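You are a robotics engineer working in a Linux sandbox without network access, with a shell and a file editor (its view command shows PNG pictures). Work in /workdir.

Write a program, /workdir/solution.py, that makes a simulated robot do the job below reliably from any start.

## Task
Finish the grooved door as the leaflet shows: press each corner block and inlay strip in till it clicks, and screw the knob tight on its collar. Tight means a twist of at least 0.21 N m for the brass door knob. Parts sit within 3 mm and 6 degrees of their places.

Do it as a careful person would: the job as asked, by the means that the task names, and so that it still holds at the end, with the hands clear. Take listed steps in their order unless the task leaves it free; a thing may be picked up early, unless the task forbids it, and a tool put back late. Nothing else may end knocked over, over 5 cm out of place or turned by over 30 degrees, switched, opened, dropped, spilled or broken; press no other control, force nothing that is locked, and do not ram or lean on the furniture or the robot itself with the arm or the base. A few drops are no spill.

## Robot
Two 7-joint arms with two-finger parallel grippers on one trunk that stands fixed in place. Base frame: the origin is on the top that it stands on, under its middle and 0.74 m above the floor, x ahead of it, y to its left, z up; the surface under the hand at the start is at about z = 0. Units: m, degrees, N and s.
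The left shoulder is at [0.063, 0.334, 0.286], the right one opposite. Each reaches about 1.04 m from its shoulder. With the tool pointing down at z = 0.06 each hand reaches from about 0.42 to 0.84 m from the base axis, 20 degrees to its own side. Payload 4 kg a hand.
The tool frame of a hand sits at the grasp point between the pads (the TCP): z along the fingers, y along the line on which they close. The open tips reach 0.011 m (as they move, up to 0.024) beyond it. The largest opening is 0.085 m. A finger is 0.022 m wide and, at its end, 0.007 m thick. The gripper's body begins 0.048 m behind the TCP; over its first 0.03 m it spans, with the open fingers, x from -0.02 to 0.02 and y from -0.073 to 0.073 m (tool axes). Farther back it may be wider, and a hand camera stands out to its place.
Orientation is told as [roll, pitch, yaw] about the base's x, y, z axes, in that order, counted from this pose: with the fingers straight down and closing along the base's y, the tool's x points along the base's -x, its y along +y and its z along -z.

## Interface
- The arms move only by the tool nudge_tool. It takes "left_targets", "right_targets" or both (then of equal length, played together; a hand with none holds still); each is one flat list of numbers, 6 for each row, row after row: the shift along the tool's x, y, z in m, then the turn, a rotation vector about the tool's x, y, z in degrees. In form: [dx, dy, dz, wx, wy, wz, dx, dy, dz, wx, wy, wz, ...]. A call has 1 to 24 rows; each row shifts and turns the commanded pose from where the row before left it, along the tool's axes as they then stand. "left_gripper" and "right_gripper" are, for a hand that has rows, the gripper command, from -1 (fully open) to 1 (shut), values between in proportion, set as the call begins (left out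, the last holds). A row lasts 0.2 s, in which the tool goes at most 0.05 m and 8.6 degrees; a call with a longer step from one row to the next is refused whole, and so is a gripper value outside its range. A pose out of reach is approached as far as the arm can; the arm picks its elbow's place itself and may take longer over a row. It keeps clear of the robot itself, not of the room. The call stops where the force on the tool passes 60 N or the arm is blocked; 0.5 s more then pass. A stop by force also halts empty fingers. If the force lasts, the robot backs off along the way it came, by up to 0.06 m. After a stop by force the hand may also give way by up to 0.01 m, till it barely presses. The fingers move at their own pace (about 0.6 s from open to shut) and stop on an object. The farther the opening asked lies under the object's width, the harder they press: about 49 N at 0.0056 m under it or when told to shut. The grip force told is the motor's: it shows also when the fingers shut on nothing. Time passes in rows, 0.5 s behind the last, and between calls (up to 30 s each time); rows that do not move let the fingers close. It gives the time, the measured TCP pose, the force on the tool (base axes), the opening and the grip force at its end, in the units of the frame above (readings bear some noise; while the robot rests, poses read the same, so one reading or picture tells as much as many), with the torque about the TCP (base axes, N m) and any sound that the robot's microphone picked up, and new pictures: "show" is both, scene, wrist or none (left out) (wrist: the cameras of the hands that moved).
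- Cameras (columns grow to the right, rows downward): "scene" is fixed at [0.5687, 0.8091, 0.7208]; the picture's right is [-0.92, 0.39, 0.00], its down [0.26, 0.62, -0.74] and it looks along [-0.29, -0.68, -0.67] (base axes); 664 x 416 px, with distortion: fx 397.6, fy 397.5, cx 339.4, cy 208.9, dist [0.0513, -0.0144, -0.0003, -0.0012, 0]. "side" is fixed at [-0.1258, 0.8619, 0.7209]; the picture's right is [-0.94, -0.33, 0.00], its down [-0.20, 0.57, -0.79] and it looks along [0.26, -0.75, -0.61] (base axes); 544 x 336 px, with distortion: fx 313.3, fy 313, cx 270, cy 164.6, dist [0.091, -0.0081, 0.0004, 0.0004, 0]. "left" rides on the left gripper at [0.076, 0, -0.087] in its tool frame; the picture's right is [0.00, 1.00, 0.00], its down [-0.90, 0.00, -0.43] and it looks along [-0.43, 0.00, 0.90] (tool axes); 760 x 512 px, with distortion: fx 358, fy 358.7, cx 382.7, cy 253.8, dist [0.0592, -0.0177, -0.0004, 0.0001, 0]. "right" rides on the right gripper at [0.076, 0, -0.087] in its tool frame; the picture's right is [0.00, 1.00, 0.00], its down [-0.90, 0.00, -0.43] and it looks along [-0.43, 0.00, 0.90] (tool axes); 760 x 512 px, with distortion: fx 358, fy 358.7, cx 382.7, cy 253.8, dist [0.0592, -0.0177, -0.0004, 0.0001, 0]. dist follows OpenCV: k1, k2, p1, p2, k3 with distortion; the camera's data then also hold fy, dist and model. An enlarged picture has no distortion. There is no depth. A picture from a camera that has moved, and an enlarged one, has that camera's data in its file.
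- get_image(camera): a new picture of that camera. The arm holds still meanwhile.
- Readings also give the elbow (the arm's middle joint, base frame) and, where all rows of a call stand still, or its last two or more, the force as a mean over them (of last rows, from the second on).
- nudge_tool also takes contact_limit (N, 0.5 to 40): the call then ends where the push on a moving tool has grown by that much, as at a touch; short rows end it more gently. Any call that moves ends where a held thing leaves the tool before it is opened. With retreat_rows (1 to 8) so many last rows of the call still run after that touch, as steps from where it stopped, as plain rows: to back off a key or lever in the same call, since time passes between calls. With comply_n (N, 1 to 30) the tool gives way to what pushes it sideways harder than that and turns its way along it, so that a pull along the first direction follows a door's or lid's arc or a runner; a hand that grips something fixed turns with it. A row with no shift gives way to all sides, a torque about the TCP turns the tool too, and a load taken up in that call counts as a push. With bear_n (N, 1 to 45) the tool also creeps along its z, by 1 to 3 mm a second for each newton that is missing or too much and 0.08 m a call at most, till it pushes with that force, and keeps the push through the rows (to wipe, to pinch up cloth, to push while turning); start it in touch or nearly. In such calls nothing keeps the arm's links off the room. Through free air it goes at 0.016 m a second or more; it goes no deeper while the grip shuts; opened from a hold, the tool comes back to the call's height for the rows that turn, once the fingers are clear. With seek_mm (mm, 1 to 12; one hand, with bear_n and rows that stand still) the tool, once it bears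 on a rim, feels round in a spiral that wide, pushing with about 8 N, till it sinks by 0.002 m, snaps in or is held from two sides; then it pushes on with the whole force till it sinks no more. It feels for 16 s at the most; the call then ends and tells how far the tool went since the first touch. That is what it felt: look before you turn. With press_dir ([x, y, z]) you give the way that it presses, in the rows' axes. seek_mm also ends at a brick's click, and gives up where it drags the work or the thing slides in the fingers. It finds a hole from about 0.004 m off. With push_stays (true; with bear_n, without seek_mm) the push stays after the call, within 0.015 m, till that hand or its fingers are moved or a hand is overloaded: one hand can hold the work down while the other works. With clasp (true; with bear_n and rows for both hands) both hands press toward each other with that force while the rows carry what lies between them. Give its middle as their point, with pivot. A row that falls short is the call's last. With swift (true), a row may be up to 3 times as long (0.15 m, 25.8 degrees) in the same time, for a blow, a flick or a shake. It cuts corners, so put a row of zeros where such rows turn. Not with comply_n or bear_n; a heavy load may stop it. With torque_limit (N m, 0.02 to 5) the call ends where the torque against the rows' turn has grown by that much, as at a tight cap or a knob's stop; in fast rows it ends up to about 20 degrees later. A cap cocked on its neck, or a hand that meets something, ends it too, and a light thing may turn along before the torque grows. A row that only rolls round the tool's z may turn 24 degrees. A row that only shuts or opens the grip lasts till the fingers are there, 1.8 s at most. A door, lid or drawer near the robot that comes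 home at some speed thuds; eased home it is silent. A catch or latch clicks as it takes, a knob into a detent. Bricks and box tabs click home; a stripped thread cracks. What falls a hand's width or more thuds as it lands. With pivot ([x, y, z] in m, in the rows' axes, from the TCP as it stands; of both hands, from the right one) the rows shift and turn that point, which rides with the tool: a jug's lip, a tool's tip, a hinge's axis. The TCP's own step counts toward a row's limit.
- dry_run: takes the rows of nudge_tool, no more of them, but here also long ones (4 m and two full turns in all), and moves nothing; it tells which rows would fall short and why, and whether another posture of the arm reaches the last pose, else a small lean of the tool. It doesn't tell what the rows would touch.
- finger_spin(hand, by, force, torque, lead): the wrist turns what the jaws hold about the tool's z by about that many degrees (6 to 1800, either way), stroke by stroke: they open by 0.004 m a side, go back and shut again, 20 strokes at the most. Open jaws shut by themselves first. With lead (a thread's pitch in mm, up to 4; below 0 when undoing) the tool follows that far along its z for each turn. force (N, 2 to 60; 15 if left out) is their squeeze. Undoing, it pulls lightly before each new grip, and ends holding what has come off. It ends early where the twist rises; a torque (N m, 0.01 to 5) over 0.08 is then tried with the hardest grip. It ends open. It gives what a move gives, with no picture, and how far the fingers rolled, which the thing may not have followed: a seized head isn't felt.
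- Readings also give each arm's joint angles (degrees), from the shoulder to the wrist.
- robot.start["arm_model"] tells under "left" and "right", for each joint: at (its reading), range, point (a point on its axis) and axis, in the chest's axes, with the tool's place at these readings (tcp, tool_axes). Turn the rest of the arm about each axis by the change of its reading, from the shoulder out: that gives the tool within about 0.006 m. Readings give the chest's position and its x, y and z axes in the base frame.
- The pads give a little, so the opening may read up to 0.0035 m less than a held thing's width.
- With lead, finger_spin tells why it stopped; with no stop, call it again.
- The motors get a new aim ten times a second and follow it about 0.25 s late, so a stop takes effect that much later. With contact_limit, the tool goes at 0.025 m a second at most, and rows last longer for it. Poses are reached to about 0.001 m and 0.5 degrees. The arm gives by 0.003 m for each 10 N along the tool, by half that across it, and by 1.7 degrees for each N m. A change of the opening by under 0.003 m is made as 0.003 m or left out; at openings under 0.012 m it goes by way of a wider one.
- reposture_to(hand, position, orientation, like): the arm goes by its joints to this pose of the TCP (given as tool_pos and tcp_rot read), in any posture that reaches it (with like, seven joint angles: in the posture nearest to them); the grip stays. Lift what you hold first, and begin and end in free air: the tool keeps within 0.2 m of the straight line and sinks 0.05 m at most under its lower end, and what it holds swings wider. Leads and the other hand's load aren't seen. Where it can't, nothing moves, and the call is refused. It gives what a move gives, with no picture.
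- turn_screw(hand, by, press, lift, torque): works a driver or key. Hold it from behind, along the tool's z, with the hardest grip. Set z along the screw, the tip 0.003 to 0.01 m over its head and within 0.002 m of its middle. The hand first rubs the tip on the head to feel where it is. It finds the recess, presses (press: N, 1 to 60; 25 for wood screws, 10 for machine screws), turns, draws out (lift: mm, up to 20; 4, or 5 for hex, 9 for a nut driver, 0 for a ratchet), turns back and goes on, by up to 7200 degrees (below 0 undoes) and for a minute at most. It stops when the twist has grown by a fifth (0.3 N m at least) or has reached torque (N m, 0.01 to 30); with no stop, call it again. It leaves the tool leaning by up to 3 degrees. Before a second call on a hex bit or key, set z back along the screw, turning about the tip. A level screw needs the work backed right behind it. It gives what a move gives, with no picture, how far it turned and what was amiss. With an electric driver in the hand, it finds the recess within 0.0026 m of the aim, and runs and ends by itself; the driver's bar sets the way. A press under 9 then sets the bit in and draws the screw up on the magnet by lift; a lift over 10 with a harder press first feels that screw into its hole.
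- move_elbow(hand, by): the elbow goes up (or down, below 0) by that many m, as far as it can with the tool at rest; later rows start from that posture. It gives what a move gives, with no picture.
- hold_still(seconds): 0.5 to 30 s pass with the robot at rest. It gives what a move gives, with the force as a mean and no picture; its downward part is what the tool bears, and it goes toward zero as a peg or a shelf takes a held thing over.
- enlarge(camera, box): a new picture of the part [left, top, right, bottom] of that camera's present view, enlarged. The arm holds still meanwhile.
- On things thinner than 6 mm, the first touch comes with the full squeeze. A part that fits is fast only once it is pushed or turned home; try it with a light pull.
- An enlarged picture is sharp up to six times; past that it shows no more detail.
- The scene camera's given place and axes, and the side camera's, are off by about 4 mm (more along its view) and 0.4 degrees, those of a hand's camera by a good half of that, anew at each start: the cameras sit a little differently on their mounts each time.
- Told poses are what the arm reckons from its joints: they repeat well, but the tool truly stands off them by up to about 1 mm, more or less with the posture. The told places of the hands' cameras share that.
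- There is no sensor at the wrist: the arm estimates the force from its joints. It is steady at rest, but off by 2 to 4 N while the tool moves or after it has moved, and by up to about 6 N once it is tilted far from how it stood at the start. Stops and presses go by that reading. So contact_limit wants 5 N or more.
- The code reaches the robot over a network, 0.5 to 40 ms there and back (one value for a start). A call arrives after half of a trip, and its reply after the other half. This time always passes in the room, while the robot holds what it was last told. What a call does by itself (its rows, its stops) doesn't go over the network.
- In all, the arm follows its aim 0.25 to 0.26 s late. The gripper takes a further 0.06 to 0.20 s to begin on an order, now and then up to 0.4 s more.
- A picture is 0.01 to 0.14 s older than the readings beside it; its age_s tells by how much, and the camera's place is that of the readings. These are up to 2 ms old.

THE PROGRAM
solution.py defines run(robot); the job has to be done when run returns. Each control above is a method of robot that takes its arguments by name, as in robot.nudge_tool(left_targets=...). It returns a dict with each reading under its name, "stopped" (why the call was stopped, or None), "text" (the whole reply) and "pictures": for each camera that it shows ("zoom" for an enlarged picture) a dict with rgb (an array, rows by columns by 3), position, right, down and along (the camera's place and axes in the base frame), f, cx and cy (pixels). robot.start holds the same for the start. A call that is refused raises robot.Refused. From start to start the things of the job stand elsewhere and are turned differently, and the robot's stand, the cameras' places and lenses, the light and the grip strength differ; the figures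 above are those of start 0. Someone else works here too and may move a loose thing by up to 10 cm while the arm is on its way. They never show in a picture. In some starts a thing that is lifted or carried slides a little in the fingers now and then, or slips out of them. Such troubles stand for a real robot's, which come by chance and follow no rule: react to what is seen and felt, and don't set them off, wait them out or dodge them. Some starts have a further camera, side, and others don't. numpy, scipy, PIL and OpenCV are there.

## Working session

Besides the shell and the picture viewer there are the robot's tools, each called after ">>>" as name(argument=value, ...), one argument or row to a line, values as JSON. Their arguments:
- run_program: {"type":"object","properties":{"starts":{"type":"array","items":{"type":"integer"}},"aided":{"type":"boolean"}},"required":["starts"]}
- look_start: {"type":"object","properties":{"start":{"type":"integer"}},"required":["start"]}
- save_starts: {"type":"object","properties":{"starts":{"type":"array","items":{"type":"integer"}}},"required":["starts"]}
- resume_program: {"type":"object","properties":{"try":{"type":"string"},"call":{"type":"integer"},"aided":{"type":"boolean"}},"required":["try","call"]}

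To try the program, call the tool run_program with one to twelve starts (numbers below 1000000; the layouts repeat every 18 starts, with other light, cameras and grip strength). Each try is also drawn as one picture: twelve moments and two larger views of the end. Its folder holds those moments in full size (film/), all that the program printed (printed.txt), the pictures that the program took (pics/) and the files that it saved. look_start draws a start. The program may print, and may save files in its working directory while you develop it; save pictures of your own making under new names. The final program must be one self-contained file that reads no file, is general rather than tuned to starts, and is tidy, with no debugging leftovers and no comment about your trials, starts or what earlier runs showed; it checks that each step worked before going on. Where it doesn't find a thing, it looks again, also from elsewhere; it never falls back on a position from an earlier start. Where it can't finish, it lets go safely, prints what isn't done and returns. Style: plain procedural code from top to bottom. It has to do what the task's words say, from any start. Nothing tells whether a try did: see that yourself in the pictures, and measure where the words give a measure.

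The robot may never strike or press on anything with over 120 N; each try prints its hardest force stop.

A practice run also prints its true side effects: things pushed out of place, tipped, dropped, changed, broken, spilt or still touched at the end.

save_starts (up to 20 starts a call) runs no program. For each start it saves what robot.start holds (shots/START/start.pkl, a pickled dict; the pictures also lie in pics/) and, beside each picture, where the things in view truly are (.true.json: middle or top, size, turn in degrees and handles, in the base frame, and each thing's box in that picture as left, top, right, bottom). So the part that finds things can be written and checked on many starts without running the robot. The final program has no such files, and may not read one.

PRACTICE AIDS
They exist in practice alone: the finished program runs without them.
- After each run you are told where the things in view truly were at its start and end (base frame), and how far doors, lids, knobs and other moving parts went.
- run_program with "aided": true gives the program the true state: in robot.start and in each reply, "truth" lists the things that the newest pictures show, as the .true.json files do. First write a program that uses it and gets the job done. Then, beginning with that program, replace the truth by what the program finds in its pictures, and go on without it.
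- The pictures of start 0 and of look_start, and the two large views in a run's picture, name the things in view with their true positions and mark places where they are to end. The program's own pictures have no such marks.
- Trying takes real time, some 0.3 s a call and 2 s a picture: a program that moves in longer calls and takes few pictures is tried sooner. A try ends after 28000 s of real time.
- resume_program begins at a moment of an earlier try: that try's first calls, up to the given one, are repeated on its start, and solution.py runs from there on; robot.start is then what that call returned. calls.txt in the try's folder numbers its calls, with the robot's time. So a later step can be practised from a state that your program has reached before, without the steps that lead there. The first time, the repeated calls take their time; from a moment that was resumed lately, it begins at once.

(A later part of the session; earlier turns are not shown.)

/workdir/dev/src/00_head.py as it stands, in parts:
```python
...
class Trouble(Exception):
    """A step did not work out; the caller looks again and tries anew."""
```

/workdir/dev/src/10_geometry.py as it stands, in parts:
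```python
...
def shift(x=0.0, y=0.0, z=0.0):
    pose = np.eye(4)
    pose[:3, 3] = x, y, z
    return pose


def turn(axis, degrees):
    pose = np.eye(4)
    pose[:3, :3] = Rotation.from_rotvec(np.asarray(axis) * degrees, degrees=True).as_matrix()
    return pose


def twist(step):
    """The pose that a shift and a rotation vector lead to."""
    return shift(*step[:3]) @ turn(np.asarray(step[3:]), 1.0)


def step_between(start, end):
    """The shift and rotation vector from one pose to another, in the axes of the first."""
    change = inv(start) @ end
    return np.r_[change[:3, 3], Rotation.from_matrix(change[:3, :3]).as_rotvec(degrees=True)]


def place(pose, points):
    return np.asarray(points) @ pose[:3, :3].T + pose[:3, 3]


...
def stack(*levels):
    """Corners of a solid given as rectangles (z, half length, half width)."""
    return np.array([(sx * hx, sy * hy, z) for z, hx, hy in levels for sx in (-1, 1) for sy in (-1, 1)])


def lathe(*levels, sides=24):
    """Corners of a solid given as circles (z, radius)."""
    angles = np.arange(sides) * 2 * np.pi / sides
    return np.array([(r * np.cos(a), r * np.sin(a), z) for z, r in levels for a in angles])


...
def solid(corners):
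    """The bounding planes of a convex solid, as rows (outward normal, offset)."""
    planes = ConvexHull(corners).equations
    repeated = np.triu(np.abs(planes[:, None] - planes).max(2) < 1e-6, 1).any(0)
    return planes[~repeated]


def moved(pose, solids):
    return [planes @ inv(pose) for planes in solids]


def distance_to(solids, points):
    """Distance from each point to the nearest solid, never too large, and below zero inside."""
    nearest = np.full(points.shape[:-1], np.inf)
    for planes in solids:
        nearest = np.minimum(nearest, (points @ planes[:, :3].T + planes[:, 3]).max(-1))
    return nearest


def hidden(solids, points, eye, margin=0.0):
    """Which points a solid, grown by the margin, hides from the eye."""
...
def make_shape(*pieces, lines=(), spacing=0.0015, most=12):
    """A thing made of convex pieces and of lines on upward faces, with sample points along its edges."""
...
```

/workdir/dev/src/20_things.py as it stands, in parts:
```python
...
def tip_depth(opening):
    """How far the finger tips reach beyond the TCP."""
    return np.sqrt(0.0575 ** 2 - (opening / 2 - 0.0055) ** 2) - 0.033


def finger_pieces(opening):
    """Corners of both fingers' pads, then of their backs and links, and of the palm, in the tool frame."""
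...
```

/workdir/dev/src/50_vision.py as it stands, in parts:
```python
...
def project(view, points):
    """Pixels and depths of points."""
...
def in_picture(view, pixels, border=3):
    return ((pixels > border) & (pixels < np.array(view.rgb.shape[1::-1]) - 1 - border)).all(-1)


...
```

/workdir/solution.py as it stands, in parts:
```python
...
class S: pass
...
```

```bash
cd /workdir
cat > dev/src/30_arms.py <<'E'
# ---------------------------------------------------------------- the arms: reach and clearance

DOWN = turn(Y, 180)
SWIVELS = np.arange(-75, 76, 15.0)
TRAVEL_FLOOR = np.array([[0, 0, 1.0, -0.04]])

# Spheres round the links, as (joint, next joint, share of the way, radius), and round the hand, as (x, y, z, radius).
LINK_SPHERES = np.array([(0, 1, s, 0.05) for s in (-1.0, -0.6, -0.2, 0.2, 0.6, 1.0)]
                        + [(1, 3, s, 0.052) for s in np.linspace(0.12, 1, 8)]
                        + [(3, 5, s, 0.047) for s in np.linspace(0.17, 1, 6)]
                        + [(5, 6, s, 0.044) for s in (0.25, 0.5, 0.75, 1.0)])
TRUNK_SPHERES = 12
HAND_SPHERES = np.array([(0, 0, -0.118, 0.042), (0.083, 0, -0.097, 0.025), (-0.04, 0, -0.1, 0.028),
                         (0.058, -0.025, -0.151, 0.028), (0.058, 0.025, -0.151, 0.028),
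                         (0, -0.047, -0.07, 0.028), (0, 0, -0.072, 0.029), (0, 0.047, -0.07, 0.028)])


def read_arm(start, hand):
    """The arm with all joints at zero, where it stands straight up and its axes are z and y in turn."""
    model = start["arm_model"][hand]
    points = np.array(model["point"] + [model["tcp"]]) + start["chest position"]
    axes = np.vstack([model["axis"], model["tool_axes"]])
    for joint, angle in enumerate(model["at"]):
        back = turn(axes[joint] / norm(axes[joint]), -angle)
        points[joint + 1:] = place(back, points[joint + 1:] - points[joint]) + points[joint]
        axes[joint + 1:] = place(back, axes[joint + 1:])
    limits = np.array(model["range"], float) + np.outer([5, 5, 5, 2, 5, 4, 8], [1, -1])
    limits[[3, 5], 0] = 14, 12
    return SimpleNamespace(points=points, signs=np.round(axes[:7].sum(1)), tool=np.round(axes[7:].T), limits=limits)


def spin(axis, radians):
    return Rotation.from_rotvec(np.outer(np.nan_to_num(radians), axis)).as_matrix()


def forward(hand, joints):
    """The joints' places and the tool's pose for each row of joint angles."""
    arm = S.arms[hand]
    angles = np.radians(np.atleast_2d(joints)) * arm.signs
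    points, axes = [np.tile(arm.points[0], (len(angles), 1))], np.eye(3)
    for joint in range(7):
        axes = axes @ spin(Y if joint % 2 else Z, angles[:, joint])
        points.append(points[-1] + axes @ (arm.points[joint + 1] - arm.points[joint]))
    tools = np.tile(np.eye(4), (len(angles), 1, 1))
    tools[:, :3, :3], tools[:, :3, 3] = axes @ arm.tool, points[-1]
    return np.stack(points, 1), tools


def inverse(hand, pose):
    """Joint angles with the elbow up for each swivel of the third joint; NaN where that is out of reach."""
    arm = S.arms[hand]
    points = arm.points
    upper, fore, wrist_to_tool = np.diff(points[[1, 3, 5, 7], 2])
    out, back = np.diff(points[[0, 2, 5], 1])
    wrist = pose[:3, 3] - wrist_to_tool * pose[:3, 2] - [*points[0, :2], points[1, 2]]
    a3 = np.radians(SWIVELS) * arm.signs[2]
    cosine, sine = 2 * upper * fore, 2 * out * fore * np.sin(a3)
    rest = wrist @ wrist - out ** 2 - back ** 2 - upper ** 2 - fore ** 2 - 2 * out * back * np.cos(a3)
    with np.errstate(invalid="ignore"):
        a4 = np.arctan2(sine, cosine) + np.arccos(rest / np.hypot(cosine, sine))
        ahead = fore * np.sin(a4) * np.cos(a3) - back * np.sin(a3)
        aside = out + fore * np.sin(a4) * np.sin(a3) + back * np.cos(a3)
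        radial = np.sqrt(wrist[0] ** 2 + wrist[1] ** 2 - aside ** 2)
    a2 = np.arctan2(radial, wrist[2]) - np.arctan2(ahead, upper + fore * np.cos(a4))
    a1 = np.arctan2(wrist[1], wrist[0]) - np.arctan2(aside, radial)
    left = (spin(Z, a1) @ spin(Y, a2) @ spin(Z, a3) @ spin(Y, a4)).transpose(0, 2, 1) @ pose[:3, :3] @ arm.tool.T
    a5, a7 = np.arctan2(left[:, 1, 2], left[:, 0, 2]), np.arctan2(left[:, 2, 1], -left[:, 2, 0])
    a6 = np.arccos(np.clip(left[:, 2, 2], -1, 1))
    joints = (np.degrees(np.stack([a1, a2, a3, a4, a5, a6, a7], 1)) * arm.signs + 180) % 360 - 180
    joints[~((joints >= arm.limits[:, 0]) & (joints <= arm.limits[:, 1])).all(1)] = np.nan
    return joints


def spheres(hand, joints, extra=np.zeros((0, 4))):
    """Centres and radii of the spheres round an arm, its hand, and extra spheres in the tool frame."""
    points, tools = forward(hand, joints)
    first, second = LINK_SPHERES[:, :2].astype(int).T
    links = points[:, first] + (points[:, second] - points[:, first]) * LINK_SPHERES[:, 2:3]
    local = np.vstack([HAND_SPHERES, extra])
    carried = local[:, :3] @ tools[:, :3, :3].transpose(0, 2, 1) + tools[:, None, :3, 3]
    return np.concatenate([links, carried], 1), np.r_[LINK_SPHERES[:, 3], local[:, 3]]


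def finger_spheres(opening, load=None):
    """Spheres round the fingers and the part that they hold."""
    a, tip = opening / 2, tip_depth(opening)
    result = [(0, side * (a + out), tip - back, radius) for side in (-1, 1)
              for out, back, radius in ((0.004, 0.008, 0.014), (0.006, 0.027, 0.015), (0.016, 0.048, 0.022))]
    if load:
        half = STRIP_LENGTH.get(load.kind, 0) / 2
        along = SHAPES[load.kind].middle + np.outer(np.linspace(-half, half, 1 + int(half / 0.011)), X)
        result += [(*point, 0.011 if half else 0.02) for point in place(load.grip, along)]
    return np.array(result)


def finger_points(opening):
    """Points on the fingers' outsides, in the tool frame, for close work."""
    profile = [(0, 0), (0, 0.004), (0, 0.009), (0, 0.015), (0.0035, 0), (0.0068, 0), (0.0075, 0.004), (0.0125, 0.009),
               (0.0135, 0.015), (0.0145, 0.023), (0.016, 0.033), (0.028, 0.036), (0.035, 0.045)]
    return np.array([(x * (PAD_HALF_WIDTH if out < 0.008 or back > 0.035 else 0.009), side * (opening / 2 + out),
                      tip_depth(opening) - back) for x in np.linspace(-1, 1, 7) for out, back in profile for side in (-1, 1)])


def tall_things():
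    return MAST + S.leaflet + moved(S.door, WALLS)


def low_things(but=None):
    solids = [TABLE_TOP] + moved(S.door, [DOOR_SLAB, STUD] + CLEATS)
    for board in S.boards:
        solids += moved(board.pose, BOARDS[board.kind].solids)
    for part in S.loose + S.seated:
        if part is not but:
            solids += moved(part.pose, SHAPES[part.kind].solids)
    return solids


def arm_solids(hand):
    """Rough solids round an arm, for telling what it hides from a camera."""
    points = forward(hand, joints_of(hand))[0][0]
    ends = [points[0] * [1, 1, 0], points[1], points[3], points[5], points[6]]
    ball = lathe((-0.055, 0.03), (-0.02, 0.06), (0.02, 0.06), (0.055, 0.03), sides=6)
    hand_box = place(tool_pose(hand), box((-0.055, 0.1), (-0.075, 0.075), (-0.17, 0.03)))
    return [solid(np.vstack([a + ball, b + ball])) for a, b in zip(ends, ends[1:])] + [solid(hand_box)]


def clearance(hand, joints, extra=np.zeros((0, 4)), floor=TABLE_TOP, other_joints=None):
    """For each row of joint angles, the least gap between the arm and tall things, the floor, itself and the other arm."""
    centres, radii = spheres(hand, joints, extra)
    other = OTHER[hand]
    if other_joints is None:
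        theirs, their_radii = spheres(other, joints_of(other), finger_spheres(opening_of(other), S.load[other]))
    else:
        theirs, their_radii = spheres(other, other_joints)
    gaps = distance_to(tall_things() + [floor], centres[:, 6:]) - radii[6:]
    between = norm(centres[:, 6:, None] - theirs, axis=-1) - radii[6:, None] - their_radii
    outer = len(LINK_SPHERES) - 4
    within = (norm(centres[:, outer:, None] - centres[:, None, :TRUNK_SPHERES], axis=-1)
              - radii[outer:, None] - radii[:TRUNK_SPHERES])
    return np.minimum(gaps.min(1), np.minimum(between.min((1, 2)), within.min((1, 2))))


def best_posture(hand, poses, extra=np.zeros((0, 4)), floor=TABLE_TOP, alone=False):
    """The easiest posture that carries the tool through all the poses, with its cost; None if there is none.

    With alone, the other arm is taken to be parked.
    """
    joints = np.array([inverse(hand, pose) for pose in poses])
    usable = (np.abs(np.diff(joints, axis=0, prepend=joints[:1])) < 90).all((0, 2))
    if not usable.any():
        return None
    joints = joints[:, usable]
    parked = S.parking[OTHER[hand]] if alone else None
    gap = clearance(hand, joints.reshape(-1, 7), extra, floor, parked).reshape(len(poses), -1).min(0)
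    limits = S.arms[hand].limits
    room = np.minimum(joints - limits[:, 0], limits[:, 1] - joints).min(0)
    cost = (np.maximum(0, 1 - room / [20, 20, 20, 8, 20, 15, 20]).sum(1) + (joints[0, :, 2] / 60) ** 2
            + 2 * np.maximum(0, 1 - gap / 0.03) + np.abs(joints[0] - joints_of(hand)).max(1) / 250)
    cost[gap < 0.008] = np.inf
    best = cost.argmin()
    return SimpleNamespace(joints=joints[0, best], cost=cost[best]) if np.isfinite(cost[best]) else None


def joint_line(start, end, degrees=2.5):
    return np.linspace(start, end, 2 + int(np.abs(end - start).max() / degrees))


def plan_route(hand, goal):
    """Postures to go through, by straight lines in the joints, that keep the arm and its load clear of everything."""
    start = joints_of(hand)
    extra = finger_spheres(opening_of(hand), S.load[hand])
    end_gaps = clearance(hand, np.array([start, goal]), extra, TRAVEL_FLOOR) - 0.003
    end_places = forward(hand, np.array([start, goal]))[0][:, -1]

    def is_clear(a, b):
        line = joint_line(a, b)
        from_ends = norm(forward(hand, line)[0][:, -1:] - end_places, axis=-1)
        needed = np.minimum(0.025, (end_gaps + 0.15 * from_ends).min(1))
        return (clearance(hand, line, extra, TRAVEL_FLOOR) >= needed).all()

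    if is_clear(start, goal):
        return [goal]
    random = np.random.default_rng(0)
    limits = S.arms[hand].limits
    routes, from_start, to_goal = [], [], []
    for attempt in range(500):
        noise = random.normal(size=7) * [1, 1, 0.2, 1, 0.5, 0.7, 1] * min(45, 8 + attempt / 5)
        via = np.clip(start + (goal - start) * random.random() + noise, *limits.T)
        if clearance(hand, via, extra, TRAVEL_FLOOR)[0] < 0.025:
            continue
        leaves, arrives = is_clear(start, via), is_clear(via, goal)
        if leaves and arrives:
            routes.append([via, goal])
        elif leaves:
            from_start.append(via)
            routes += [[via, later, goal] for later in to_goal[-3:] if is_clear(via, later)]
        elif arrives:
            to_goal.append(via)
            routes += [[earlier, via, goal] for earlier in from_start[-3:] if is_clear(earlier, via)]
        if len(routes) >= 6:
            break
    if not routes:
        raise Trouble("no clear way for the %s arm" % hand)
    return min(routes, key=lambda route: np.abs(np.diff([start] + route, axis=0)).sum())


E
cat > dev/src/40_motion.py <<'E'
# ---------------------------------------------------------------- moving

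def tool_pose(hand):
    pose = shift(*S.reading[hand + "_tool_pos"])
    pose[:3, :3] = Rotation.from_euler("xyz", S.reading[hand + "_tcp_rot"], degrees=True).as_matrix()
    return pose @ DOWN


def joints_of(hand):
    return np.array(S.reading[hand + "_joint angles"], float)


def opening_of(hand):
    return float(np.clip(S.reading[hand + "_grip_width"], 0, WIDEST))


def force_on(hand):
    return np.array(S.reading[hand + "_force"], float)


def command(control, **arguments):
    """Runs one of the robot's controls, keeps its readings and counts the snaps heard."""
    try:
        S.reading = getattr(S.robot, control)(**arguments)
    except S.robot.Refused as refusal:
        raise Trouble("%s was refused: %s" % (control, refusal))
    S.snaps += sum(line.count("snap") for line in S.reading["text"].splitlines() if line.startswith("heard"))
    return S.reading


def nudge(hand, rows, **options):
    """Plays rows of steps; tells whether a stop ended them."""
    for first in range(0, len(rows), 24):
        flat = [float(value) for row in rows[first:first + 24] for value in row]
        if command("nudge_tool", **{hand + "_targets": flat}, **options)["stopped"]:
            return True
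    return False


def rows_through(hand, poses, stride=0.048):
    """Rows that take the tool from where it is through the poses, in straight lines."""
    rows, at = [], tool_pose(hand)
    for pose in poses:
        step = step_between(at, pose)
        count = max(1, int(np.ceil(max(norm(step[:3]) / stride, norm(step[3:]) / 8.4))))
        rows += [step_between(twist(step * k / count), twist(step * (k + 1) / count)) for k in range(count)]
        at = pose
    return rows


def is_at(hand, pose, distance, angle):
    error = step_between(tool_pose(hand), pose)
    return norm(error[:3]) <= distance and norm(error[3:]) <= angle


def move(hand, pose, stride=0.03, **options):
    """A straight move that must not be stopped."""
    if nudge(hand, rows_through(hand, [pose], stride), **options):
        raise Trouble("the %s hand was stopped: %s" % (hand, S.reading["stopped"]))


def move_exactly(hand, pose, distance=0.0007, angle=0.4):
    for _ in range(4):
        if is_at(hand, pose, distance, angle):
            return
        move(hand, pose)
    if not is_at(hand, pose, 0.004, 2):
        raise Trouble("the %s hand did not get to its place" % hand)


def set_opening(hand, opening):
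    """Opens or shuts the fingers, and waits until they rest."""
    for _ in range(3):
        before = opening_of(hand)
        nudge(hand, [np.zeros(6)], **{hand + "_gripper": float(np.clip(1 - 2 * opening / WIDEST, -1, 1))})
        if abs(opening_of(hand) - opening) < 0.0015 or abs(opening_of(hand) - before) < 0.0003:
            return


def take_posture(hand, joints):
    pose = forward(hand, joints)[1][0]
    angles = Rotation.from_matrix((pose @ DOWN)[:3, :3]).as_euler("xyz", degrees=True)
    reading = command("reposture_to", hand=hand, position=pose[:3, 3].tolist(), orientation=angles.tolist(),
                      like=joints.tolist())
    if reading["stopped"]:
        raise Trouble("the %s hand was stopped: %s" % (hand, reading["stopped"]))


def travel(hand, goal):
    """Takes the arm through free air to a posture."""
    poses, start = [], joints_of(hand)
    for joints in plan_route(hand, goal):
        fine = forward(hand, np.linspace(start, joints, 13))[1]
        steps = np.array([step_between(a, b) for a, b in zip(fine, fine[1:])])
        count = int(np.ceil(12 * max(norm(steps[:, :3], axis=1).max() / 0.044, norm(steps[:, 3:], axis=1).max() / 7.8)))
        poses += list(forward(hand, np.linspace(start, joints, max(count, 1) + 1))[1][1:])
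        start = joints
    if nudge(hand, rows_through(hand, poses)):
        raise Trouble("the %s hand was stopped: %s" % (hand, S.reading["stopped"]))
    if np.abs(joints_of(hand) - goal).max() > 30 or not is_at(hand, poses[-1], 0.008, 3):
        take_posture(hand, goal)


def find_parking(hand):
    """A posture well out to the arm's own side."""
    outwards = 1 if hand == "left" else -1
    for bearing, height in product((60, 45, 30, 15, 0, -15), (0.2, 0.34)):
        pose = shift(*S.arms[hand].points[0, :2], height) @ turn(Z, outwards * bearing) @ shift(0.3) @ turn(Z, 180) @ DOWN
        joints = inverse(hand, pose)[len(SWIVELS) // 2]
        centres, radii = spheres(hand, joints, finger_spheres(WIDEST))
        if np.isfinite(joints).all() and (distance_to(tall_things(), centres[0]) - radii).min() > 0.03:
            return joints
    return joints_of(hand)


def park(hand):
    if not is_at(hand, forward(hand, S.parking[hand])[1][0], 0.02, 10):
        travel(hand, S.parking[hand])


def go_alone(hand, posture):
    """Takes an arm to a posture, with the other one out of its way."""
    park(OTHER[hand])
    travel(hand, posture.joints)


E
cat > dev/src/55_looking.py <<'E'
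# ---------------------------------------------------------------- looking

def look(hand, points=None, margin=0.012):
    """A picture from a hand; enlarged round the points if any are given."""
    if points is None:
        view = make_view(S.robot.get_image(camera=hand)["pictures"][hand], hand)
    else:
        lens = S.lens[hand]
        lens.camera = tool_pose(hand) @ S.mount[hand]
        lens.eye = lens.camera[:3, 3]
        pixels, depth = project(lens, points)
        size = np.array(lens.rgb.shape[1::-1], float)
        border = margin * lens.focal[0] / np.median(depth)
        low, high = np.clip(pixels.min(0) - border, 0, size), np.clip(pixels.max(0) + border, 0, size)
        half = size / 2 * np.clip(((high - low) / size).max(), 0.2, 1)
        if half[0] > 0.4 * size[0]:
            return look(hand)
        middle = np.clip((low + high) / 2, half, size - half)
        corners = [int(value) for value in np.r_[middle - half, middle + half]]
        view = make_view(S.robot.enlarge(camera=hand, box=corners)["pictures"]["zoom"], hand)
    view.blockers += arm_solids(hand)[:2] + arm_solids(OTHER[hand])[:4] + MAST
    return view


def calibrate_camera(hand):
    """Finds where the camera really sits on the hand from how it sees the open fingers."""
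    a, tip = opening_of(hand) / 2, tip_depth(opening_of(hand))
    outline = [(side * x, z) for side in (-1, 1) for x, z in ((0.0109, tip - 0.0372), (0.0109, tip - 0.0021), (0.0088, tip))]
    pads = make_shape(*[np.array([(x, side * y, z) for x, z in outline for y in ys])
                        for side in (-1, 1) for ys in ((a, a + 0.0015), (a + 0.0015, a + 0.0066))])
    view = look(hand)
    view.blockers = []
    result = max((fit(pads, view.tool @ shift(0, 0, z), [view], [0.003] * 3 + [0.01] * 3, [0.002, 0.001, 5e-4, 2e-4, 1e-4],
                      view.tool) for z in (-0.004, 0, 0.004)), key=lambda each: each.score)
    if result.share > 0.45:
        S.mount[hand] = inv(result.pose) @ view.camera
    return result.share > 0.45


def camera_pose(hand, eye, yaw, pitch):
    """The tool pose that puts the camera at the eye; the pitch tips the camera's view back towards straight down."""
    axes = turn(Z, yaw) @ turn(Y, pitch) @ DOWN
    return shift(*(eye - place(axes, S.mount[hand][:3, 3]))) @ axes


def look_at(target, distance, yaws, slants=(20, 5, 35)):
    """Brings a camera to where it sees the target from about that far, with the easiest of the given turns."""
    choices = []
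    for hand, (rank, yaw), slant, pitch in product(HANDS, enumerate(yaws), slants, (0, 20)):
        eye = target + place(turn(Z, yaw) @ turn(Y, -slant), [0, 0, distance])
        if not -2 < slant + pitch < 42 or hidden(S.leaflet + MAST, target[None] + 0.01 * Z, eye, 0.005)[0]:
            continue
        posture = best_posture(hand, [camera_pose(hand, eye, yaw, pitch)], finger_spheres(opening_of(hand)), TRAVEL_FLOOR, True)
        if posture and not S.load[hand]:
            choices.append((posture.cost + 0.3 * (rank // 2) + 0.02 * abs(slant - slants[0]), hand, posture))
    if not choices:
        raise Trouble("no camera can get a view of the place")
    _, hand, posture = min(choices, key=lambda choice: choice[0])
    go_alone(hand, posture)
    return hand


def table_cells():
    xs, ys = (np.arange(low + 0.04, high - 0.03, 0.025) for low, high in (TABLE_X, TABLE_Y))
    cells = place(S.door, box(xs, ys, [0.01]))
    trunks = [arm_solids(hand)[0] for hand in HANDS]
    return cells[distance_to(S.leaflet + MAST + trunks, cells) > 0.015]


def plan_survey(cells, weights, height, random):
    """Postures from which the hands' cameras together see the cells from above, the most useful first."""
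    fingers = [solid(piece) for piece in finger_pieces(WIDEST)]
    trunks = [arm_solids(hand)[0] for hand in HANDS]
    choices = []
    for _ in range(260):
        eye = cells[random.choice(len(cells), p=weights / weights.sum())] + [*random.normal(0, 0.04, 2), height]
        hand = "left" if eye[1] > S.door[1, 3] / 2 else "right"
        pose = camera_pose(hand, eye, random.uniform(0, 360), random.choice([5, 15]))
        posture = best_posture(hand, [pose], finger_spheres(WIDEST), TRAVEL_FLOOR, True)
        if posture and posture.cost < 2.5:
            lens = S.lens[hand]
            lens.camera, lens.eye = pose @ S.mount[hand], eye
            seen = in_picture(lens, project(lens, cells)[0], 25) & (norm(cells - eye, axis=1) < 1.3 * height)
            seen[seen] = ~hidden(moved(pose, fingers), cells[seen], eye, 0.005)
            seen[seen] = ~hidden(S.leaflet + MAST + trunks, cells[seen], eye, 0.01)
            choices.append((hand, posture, seen))
    plan, wanted = [], weights.copy()
    while choices and len(plan) < 14:
        hand, posture, seen = max(choices, key=lambda choice: wanted @ choice[2] / (4 + choice[1].cost))
        if wanted @ seen < 0.012 * weights.sum():
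            break
        plan.append((hand, posture))
        wanted[seen] *= 0.05
    return plan


E
cat > dev/hooks.py <<'E'


# ================= dev hooks (never in the final file) =================
import pickle, time, traceback
np.set_printoptions(precision=4, suppress=True, linewidth=200)
MM = np.array([1e3, 1e3, 1e3, 1, 1, 1])
DBG = SimpleNamespace(n=0, truth={}, tag='')
def log(*a): print('[%.0f]' % S.reading['t'], *a, flush=True)
def notes(r=None):
    r = r or S.reading
    return [l[:160] for l in r['text'].split('\n') if not l.startswith(('t:', 'left_', 'right_', 'chest', 'stops so')) and 'joints allow' not in l]
def st(h, tag=''):
    r = S.reading; log(tag, r[h+'_tool_pos'], r[h+'_tcp_rot'], 'F', r[h+'_force'], 'Tz', r[h+'_ft_torque'][2], 'w', r[h+'_grip_width'], notes())
_make_view = make_view
def make_view(picture, hand=None):
    v = _make_view(picture, hand)
    DBG.n += 1; v.n = DBG.n
    d = dict(picture); d['rgb'] = cv2.imencode('.png', np.asarray(picture['rgb'])[..., ::-1])[1]
    keep = {k: getattr(S, k, None) for k in ('door', 'mount', 'leaflet', 'boards', 'loose', 'seated', 'load', 'arms')}
    pickle.dump(dict(picture=d, hand=hand, reading={k: x for k, x in S.reading.items() if k != 'pictures'}, S=keep, tag=DBG.tag, truth=DBG.truth), open('v%03d.pkl' % DBG.n, 'wb'))
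    return v
class Spy:
    def __init__(s, robot): s.r = robot; s.start = robot.start; s.Refused = robot.Refused
    def __getattr__(s, name):
        def call(**k):
            out = getattr(s.r, name)(**k)
            if 'truth' in out and out.get('pictures'): DBG.truth = out['truth']
            if name not in ('get_image', 'enlarge', 'dry_run'):
                n = notes(out)
                if n: print('   [%.0f] %s: %s' % (out['t'], name, n), flush=True)
            return out
        return call
_take_posture = take_posture
def take_posture(hand, joints):
    log('reposture', hand, joints_of(hand), '->', joints.round()); _take_posture(hand, joints)
E
cat > dev/exp_survey.py <<'E'
def truth_pose(t):
    return shift(*t['centre'])
def run(robot):
    robot=Spy(robot); start=robot.start
    S.robot,S.reading,S.snaps=robot,start,0
    S.arms={h:read_arm(start,h) for h in HANDS}; S.mount={h:CAMERA_MOUNT for h in HANDS}; S.load={h:None for h in HANDS}
    S.boards,S.loose,S.seated=[],[],[]
    T=start['truth']; DBG.truth=T
    d=[t for t in T if 'laminate' in t['name']]
    S.door=shift(*d[0]['centre'][:2],0) if d else shift(0.23,-0.25,0)
    l=[t for t in T if 'leaflet' in t['name']][0]
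    S.leaflet=moved(shift(*l['centre'][:2],0)@turn(Z,l['yaw']+90)@shift(-0.0965),[LEAFLET_BODY])
    S.lens={h:make_view(start['pictures'][h],h) for h in HANDS}
    S.parking={h:find_parking(h) for h in HANDS}
    for h in HANDS:
        DBG.tag='calib'; log(h,calibrate_camera(h),step_between(CAMERA_MOUNT,S.mount[h])*MM,S.parking[h])
        if joints_of(h)[1]<-20: take_posture(h,S.parking[h])
    cells=table_cells(); t0=time.time()
    plan=plan_survey(cells,np.ones(len(cells)),0.4,np.random.default_rng(0)); log('plan',len(plan),time.time()-t0)
    for h,p in sorted(plan,key=lambda e:(e[0],e[1].joints[6])):
        go_alone(h,p); DBG.tag='survey'; look(h); log(h,p.joints.round(),(joints_of(h)-p.joints).round())
    for t in T:
        if any(k in t['name'] for k in('leaflet','door','board')) and 'knob' not in t['name']: continue
        c=np.array(t['centre']); half=max(t['size'])/2
        yaw=t['yaw']+(90 if t['size'][0]>0.1 else 0)
        yaws=[yaw,yaw+180,yaw+30,yaw+210,yaw-30,yaw+150,yaw+90,yaw-90] if half>0.03 else list(range(0,360,45))
        try:
            h=look_at(c,0.21,yaws); a=np.radians(yaw+90)
            pts=c+np.outer([-half,half],[np.cos(a),np.sin(a),0])
            DBG.tag=('close',t); look(h,pts,0.025); log('close',t['name'],h,joints_of(h))
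        except Trouble as e: log('trouble',t['name'],e)
E
cat > dev/build.sh <<'E'
#!/bin/bash
# build.sh            -> final solution.py ; build.sh dev [extra.py..] -> with hooks
cd /workdir
if [ -z "$1" ]; then cat dev/src/*.py > solution.py; else shift; cat dev/src/*.py dev/hooks.py "$@" > solution.py; fi
python3 -m py_compile solution.py && wc -l solution.py
E
chmod +x dev/build.sh; dev/build.sh dev dev/exp_survey.py
```

```text
854 solution.py
```

>>> run_program(
  starts=[20],
  aided=true,
)

```text
start 20: the program ran to its end; ended at 146 s after 64 calls; force stops 0; side effects: none; picture: runs/006_start20/film.png
truly, at the start (base frame, m): knob collar middle [0.515, -0.217, 0.004], turned -17.0 degrees; corner block middle [0.504, -0.271, 0.008], turned 34.0 degrees; corner block middle [0.596, -0.192, 0.008], turned -8.0 degrees; corner block middle [0.212, -0.315, 0.008], turned -56.0 degrees; corner block middle [0.313, -0.275, 0.008], turned 55.0 degrees; long inlay strip middle [0.292, 0.392, 0.014], turned 6.0 degrees; long inlay strip middle [0.287, 0.437, 0.014], turned 6.0 degrees; short inlay strip middle [0.085, -0.184, 0.006], turned 90.0 degrees; short inlay strip middle [0.394, -0.314, 0.006], turned 29.0 degrees; brass inlay strip middle [0.311, 0.59, 0.006], turned -26.0 degrees; brass door knob middle [0.284, -0.375, 0.015], turned -144.0 degrees; leaflet middle [0.615, 0.052, 0.133], turned -92.0 degrees; grooved laminate door middle [0.33, 0.15, 0.018], turned -90.0 degrees; short strip board middle [0.348, -0.142, 0.006], turned -90.0 degrees
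truly, at the end (base frame, m): knob collar middle [0.515, -0.217, 0.004], turned -17.0 degrees; corner block middle [0.504, -0.271, 0.008], turned 34.0 degrees; corner block middle [0.212, -0.315, 0.008], turned -56.0 degrees; corner block middle [0.313, -0.275, 0.008], turned 55.0 degrees; long inlay strip middle [0.292, 0.392, 0.014], turned 6.0 degrees; long inlay strip middle [0.287, 0.437, 0.014], turned 6.0 degrees; short inlay strip middle [0.085, -0.184, 0.006], turned 90.0 degrees; short inlay strip middle [0.394, -0.314, 0.006], turned 29.0 degrees; brass inlay strip middle [0.311, 0.59, 0.006], turned -26.0 degrees; brass door knob middle [0.284, -0.375, 0.015], turned -144.0 degrees; long strip board middle [0.287, 0.437, 0.006], turned -84.0 degrees; short strip board middle [0.348, -0.142, 0.006], turned -90.0 degrees
] -> [ -0.   7.   0. 121.   0.  52.   0.]
[7] plan 7 0.5413594245910645
[14] left [ -6.  25.   0.  75.   4.  65. -16.] [ 15.   1.  25.   1. -14.   0.  10.]
[16] left [-42.  -6.   0. 114. -16.  70.  81.] [26. -1. 22.  0.  4. -1. -5.]
[19] left [ 13. -16.   0. 121. -15.  78. 100.] [-2. -0. -2. -0. -0.  0.  0.]
[23] reposture left [-29.6   3.   53.  102.3  -6.   79.7 135.8] -> [-80.   3.   0. 101.  -4.  79. 132.]
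[27] left [-80.   3.   0. 101.  -4.  79. 132.] [11. -0. 11.  0. -0.  0.  1.]
[33] right [-1. 29.  0. 67. -3. 80. 38.] [-3.  1. -7. -1.  4.  1. -2.]
[36] right [ -5. -31.   0. 125.  -3.  82.  41.] [-4. -0. -2.  0. -1. -0.  2.]
[38] right [ 25.  -6.   0. 111.  -3.  71.  42.] [-22.  -0. -18.  -0.  -3.   0.   4.]
[50] reposture left [ 38.   72.9 -34.9  26.   13.2  83.1  84.8] -> [ 44.  70.   0.  27. -20.  84.  93.]
[53] close knob collar left [ 44.1  70.5   0.2  26.5 -20.5  83.9  93.2]
[62] reposture left [ -6.3  10.7  62.5 122.1 -12.1  53.3  15.7] -> [-60.   7.   0. 121.   0.  52.   0.]
[67] close corner block right [  9.6  31.7   2.2 102.4  -1.5  46.  -51.7]
[72] reposture right [ -9.3  45.2 -32.8  80.5  26.   61.8  62.2] -> [ 8. 41.  0. 81.  0. 58. 82.]
[74] close corner block right [ 8.5 40.7  0.  81.2  0.  58.1 81.5]
[85] reposture left [ 53.7  49.4 -36.6  82.6  36.2  39.2 -10.3] -> [ 74.  43.   0.  84. -10.  34.  24.]
[88] close corner block left [72.6 42.9 -1.5 84.1 -8.2 33.9 22.8]
[95] reposture left [ -7.9   9.4  60.6 122.2 -10.   53.6  13.6] -> [-60.   7.   0. 121.   0.  52.   0.]
[102] reposture right [  46.    15.6   40.9  136.3  -18.7   33.1 -125.6] -> [  12.   14.    0.  135.    0.   31. -147.]
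[105] close corner block right [  13.9   13.7    2.   135.    -1.2   31.5 -146.1]
[111] reposture left [ 17.8  10.1  37.2 138.6 -10.4  33.9 -68.5] -> [-15.   9.   0. 137.   0.  33. -81.]
[114] close long inlay strip left [-13.3   9.4   1.5 137.1  -0.3  33.7 -80.8]
[115] close long inlay strip left [-21.6  10.1   4.5 136.3  -2.   33.6 -68.7]
[120] reposture left [ 59.   40.4 -45.1  97.4  33.   57.  -25.7] -> [87. 31.  0. 99.  0. 50.  3.]
[123] close short inlay strip left [85.9 31.4 -1.4 98.7  1.  49.9  2.3]
[130] reposture left [-11.2   9.7  56.4 122.  -10.1  53.3  13.3] -> [-60.   7.   0. 121.   0.  52.   0.]
[136] close short inlay strip right [-14.6  22.2 -21.9 123.3  14.   36.6  11.8]
[140] close brass inlay strip left [-45.6  22.6   0.4 118.3  -0.1  39.1 -18.2]
[146] close brass door knob right [   9.4   20.5    9.8  135.4   16.9   39.7 -149.1]
```

```bash
cd /workdir; ls dev dev/src runs; wc -l dev/src/*; cat dev/build.sh
```

```text
dev:
build.sh
exp_survey.py
hooks.py
kin0.py
lay.py
lib0.py
lib1.py
m.png
m2.png
mont.py
off.py
src
t.py
tri.py

dev/src:
00_head.py
10_geometry.py
20_things.py
30_arms.py
40_motion.py
50_vision.py
55_looking.py

runs:
002_start0
003_start2
004_start2
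005_start2
006_start20
   26 dev/src/00_head.py
  119 dev/src/10_geometry.py
   78 dev/src/20_things.py
  206 dev/src/30_arms.py
  126 dev/src/40_motion.py
  137 dev/src/50_vision.py
   96 dev/src/55_looking.py
  788 total
#!/bin/bash
# build.sh            -> final solution.py ; build.sh dev [extra.py..] -> with hooks
cd /workdir
if [ -z "$1" ]; then cat dev/src/*.py > solution.py; else shift; cat dev/src/*.py dev/hooks.py "$@" > solution.py; fi
python3 -m py_compile solution.py && wc -l solution.py
```

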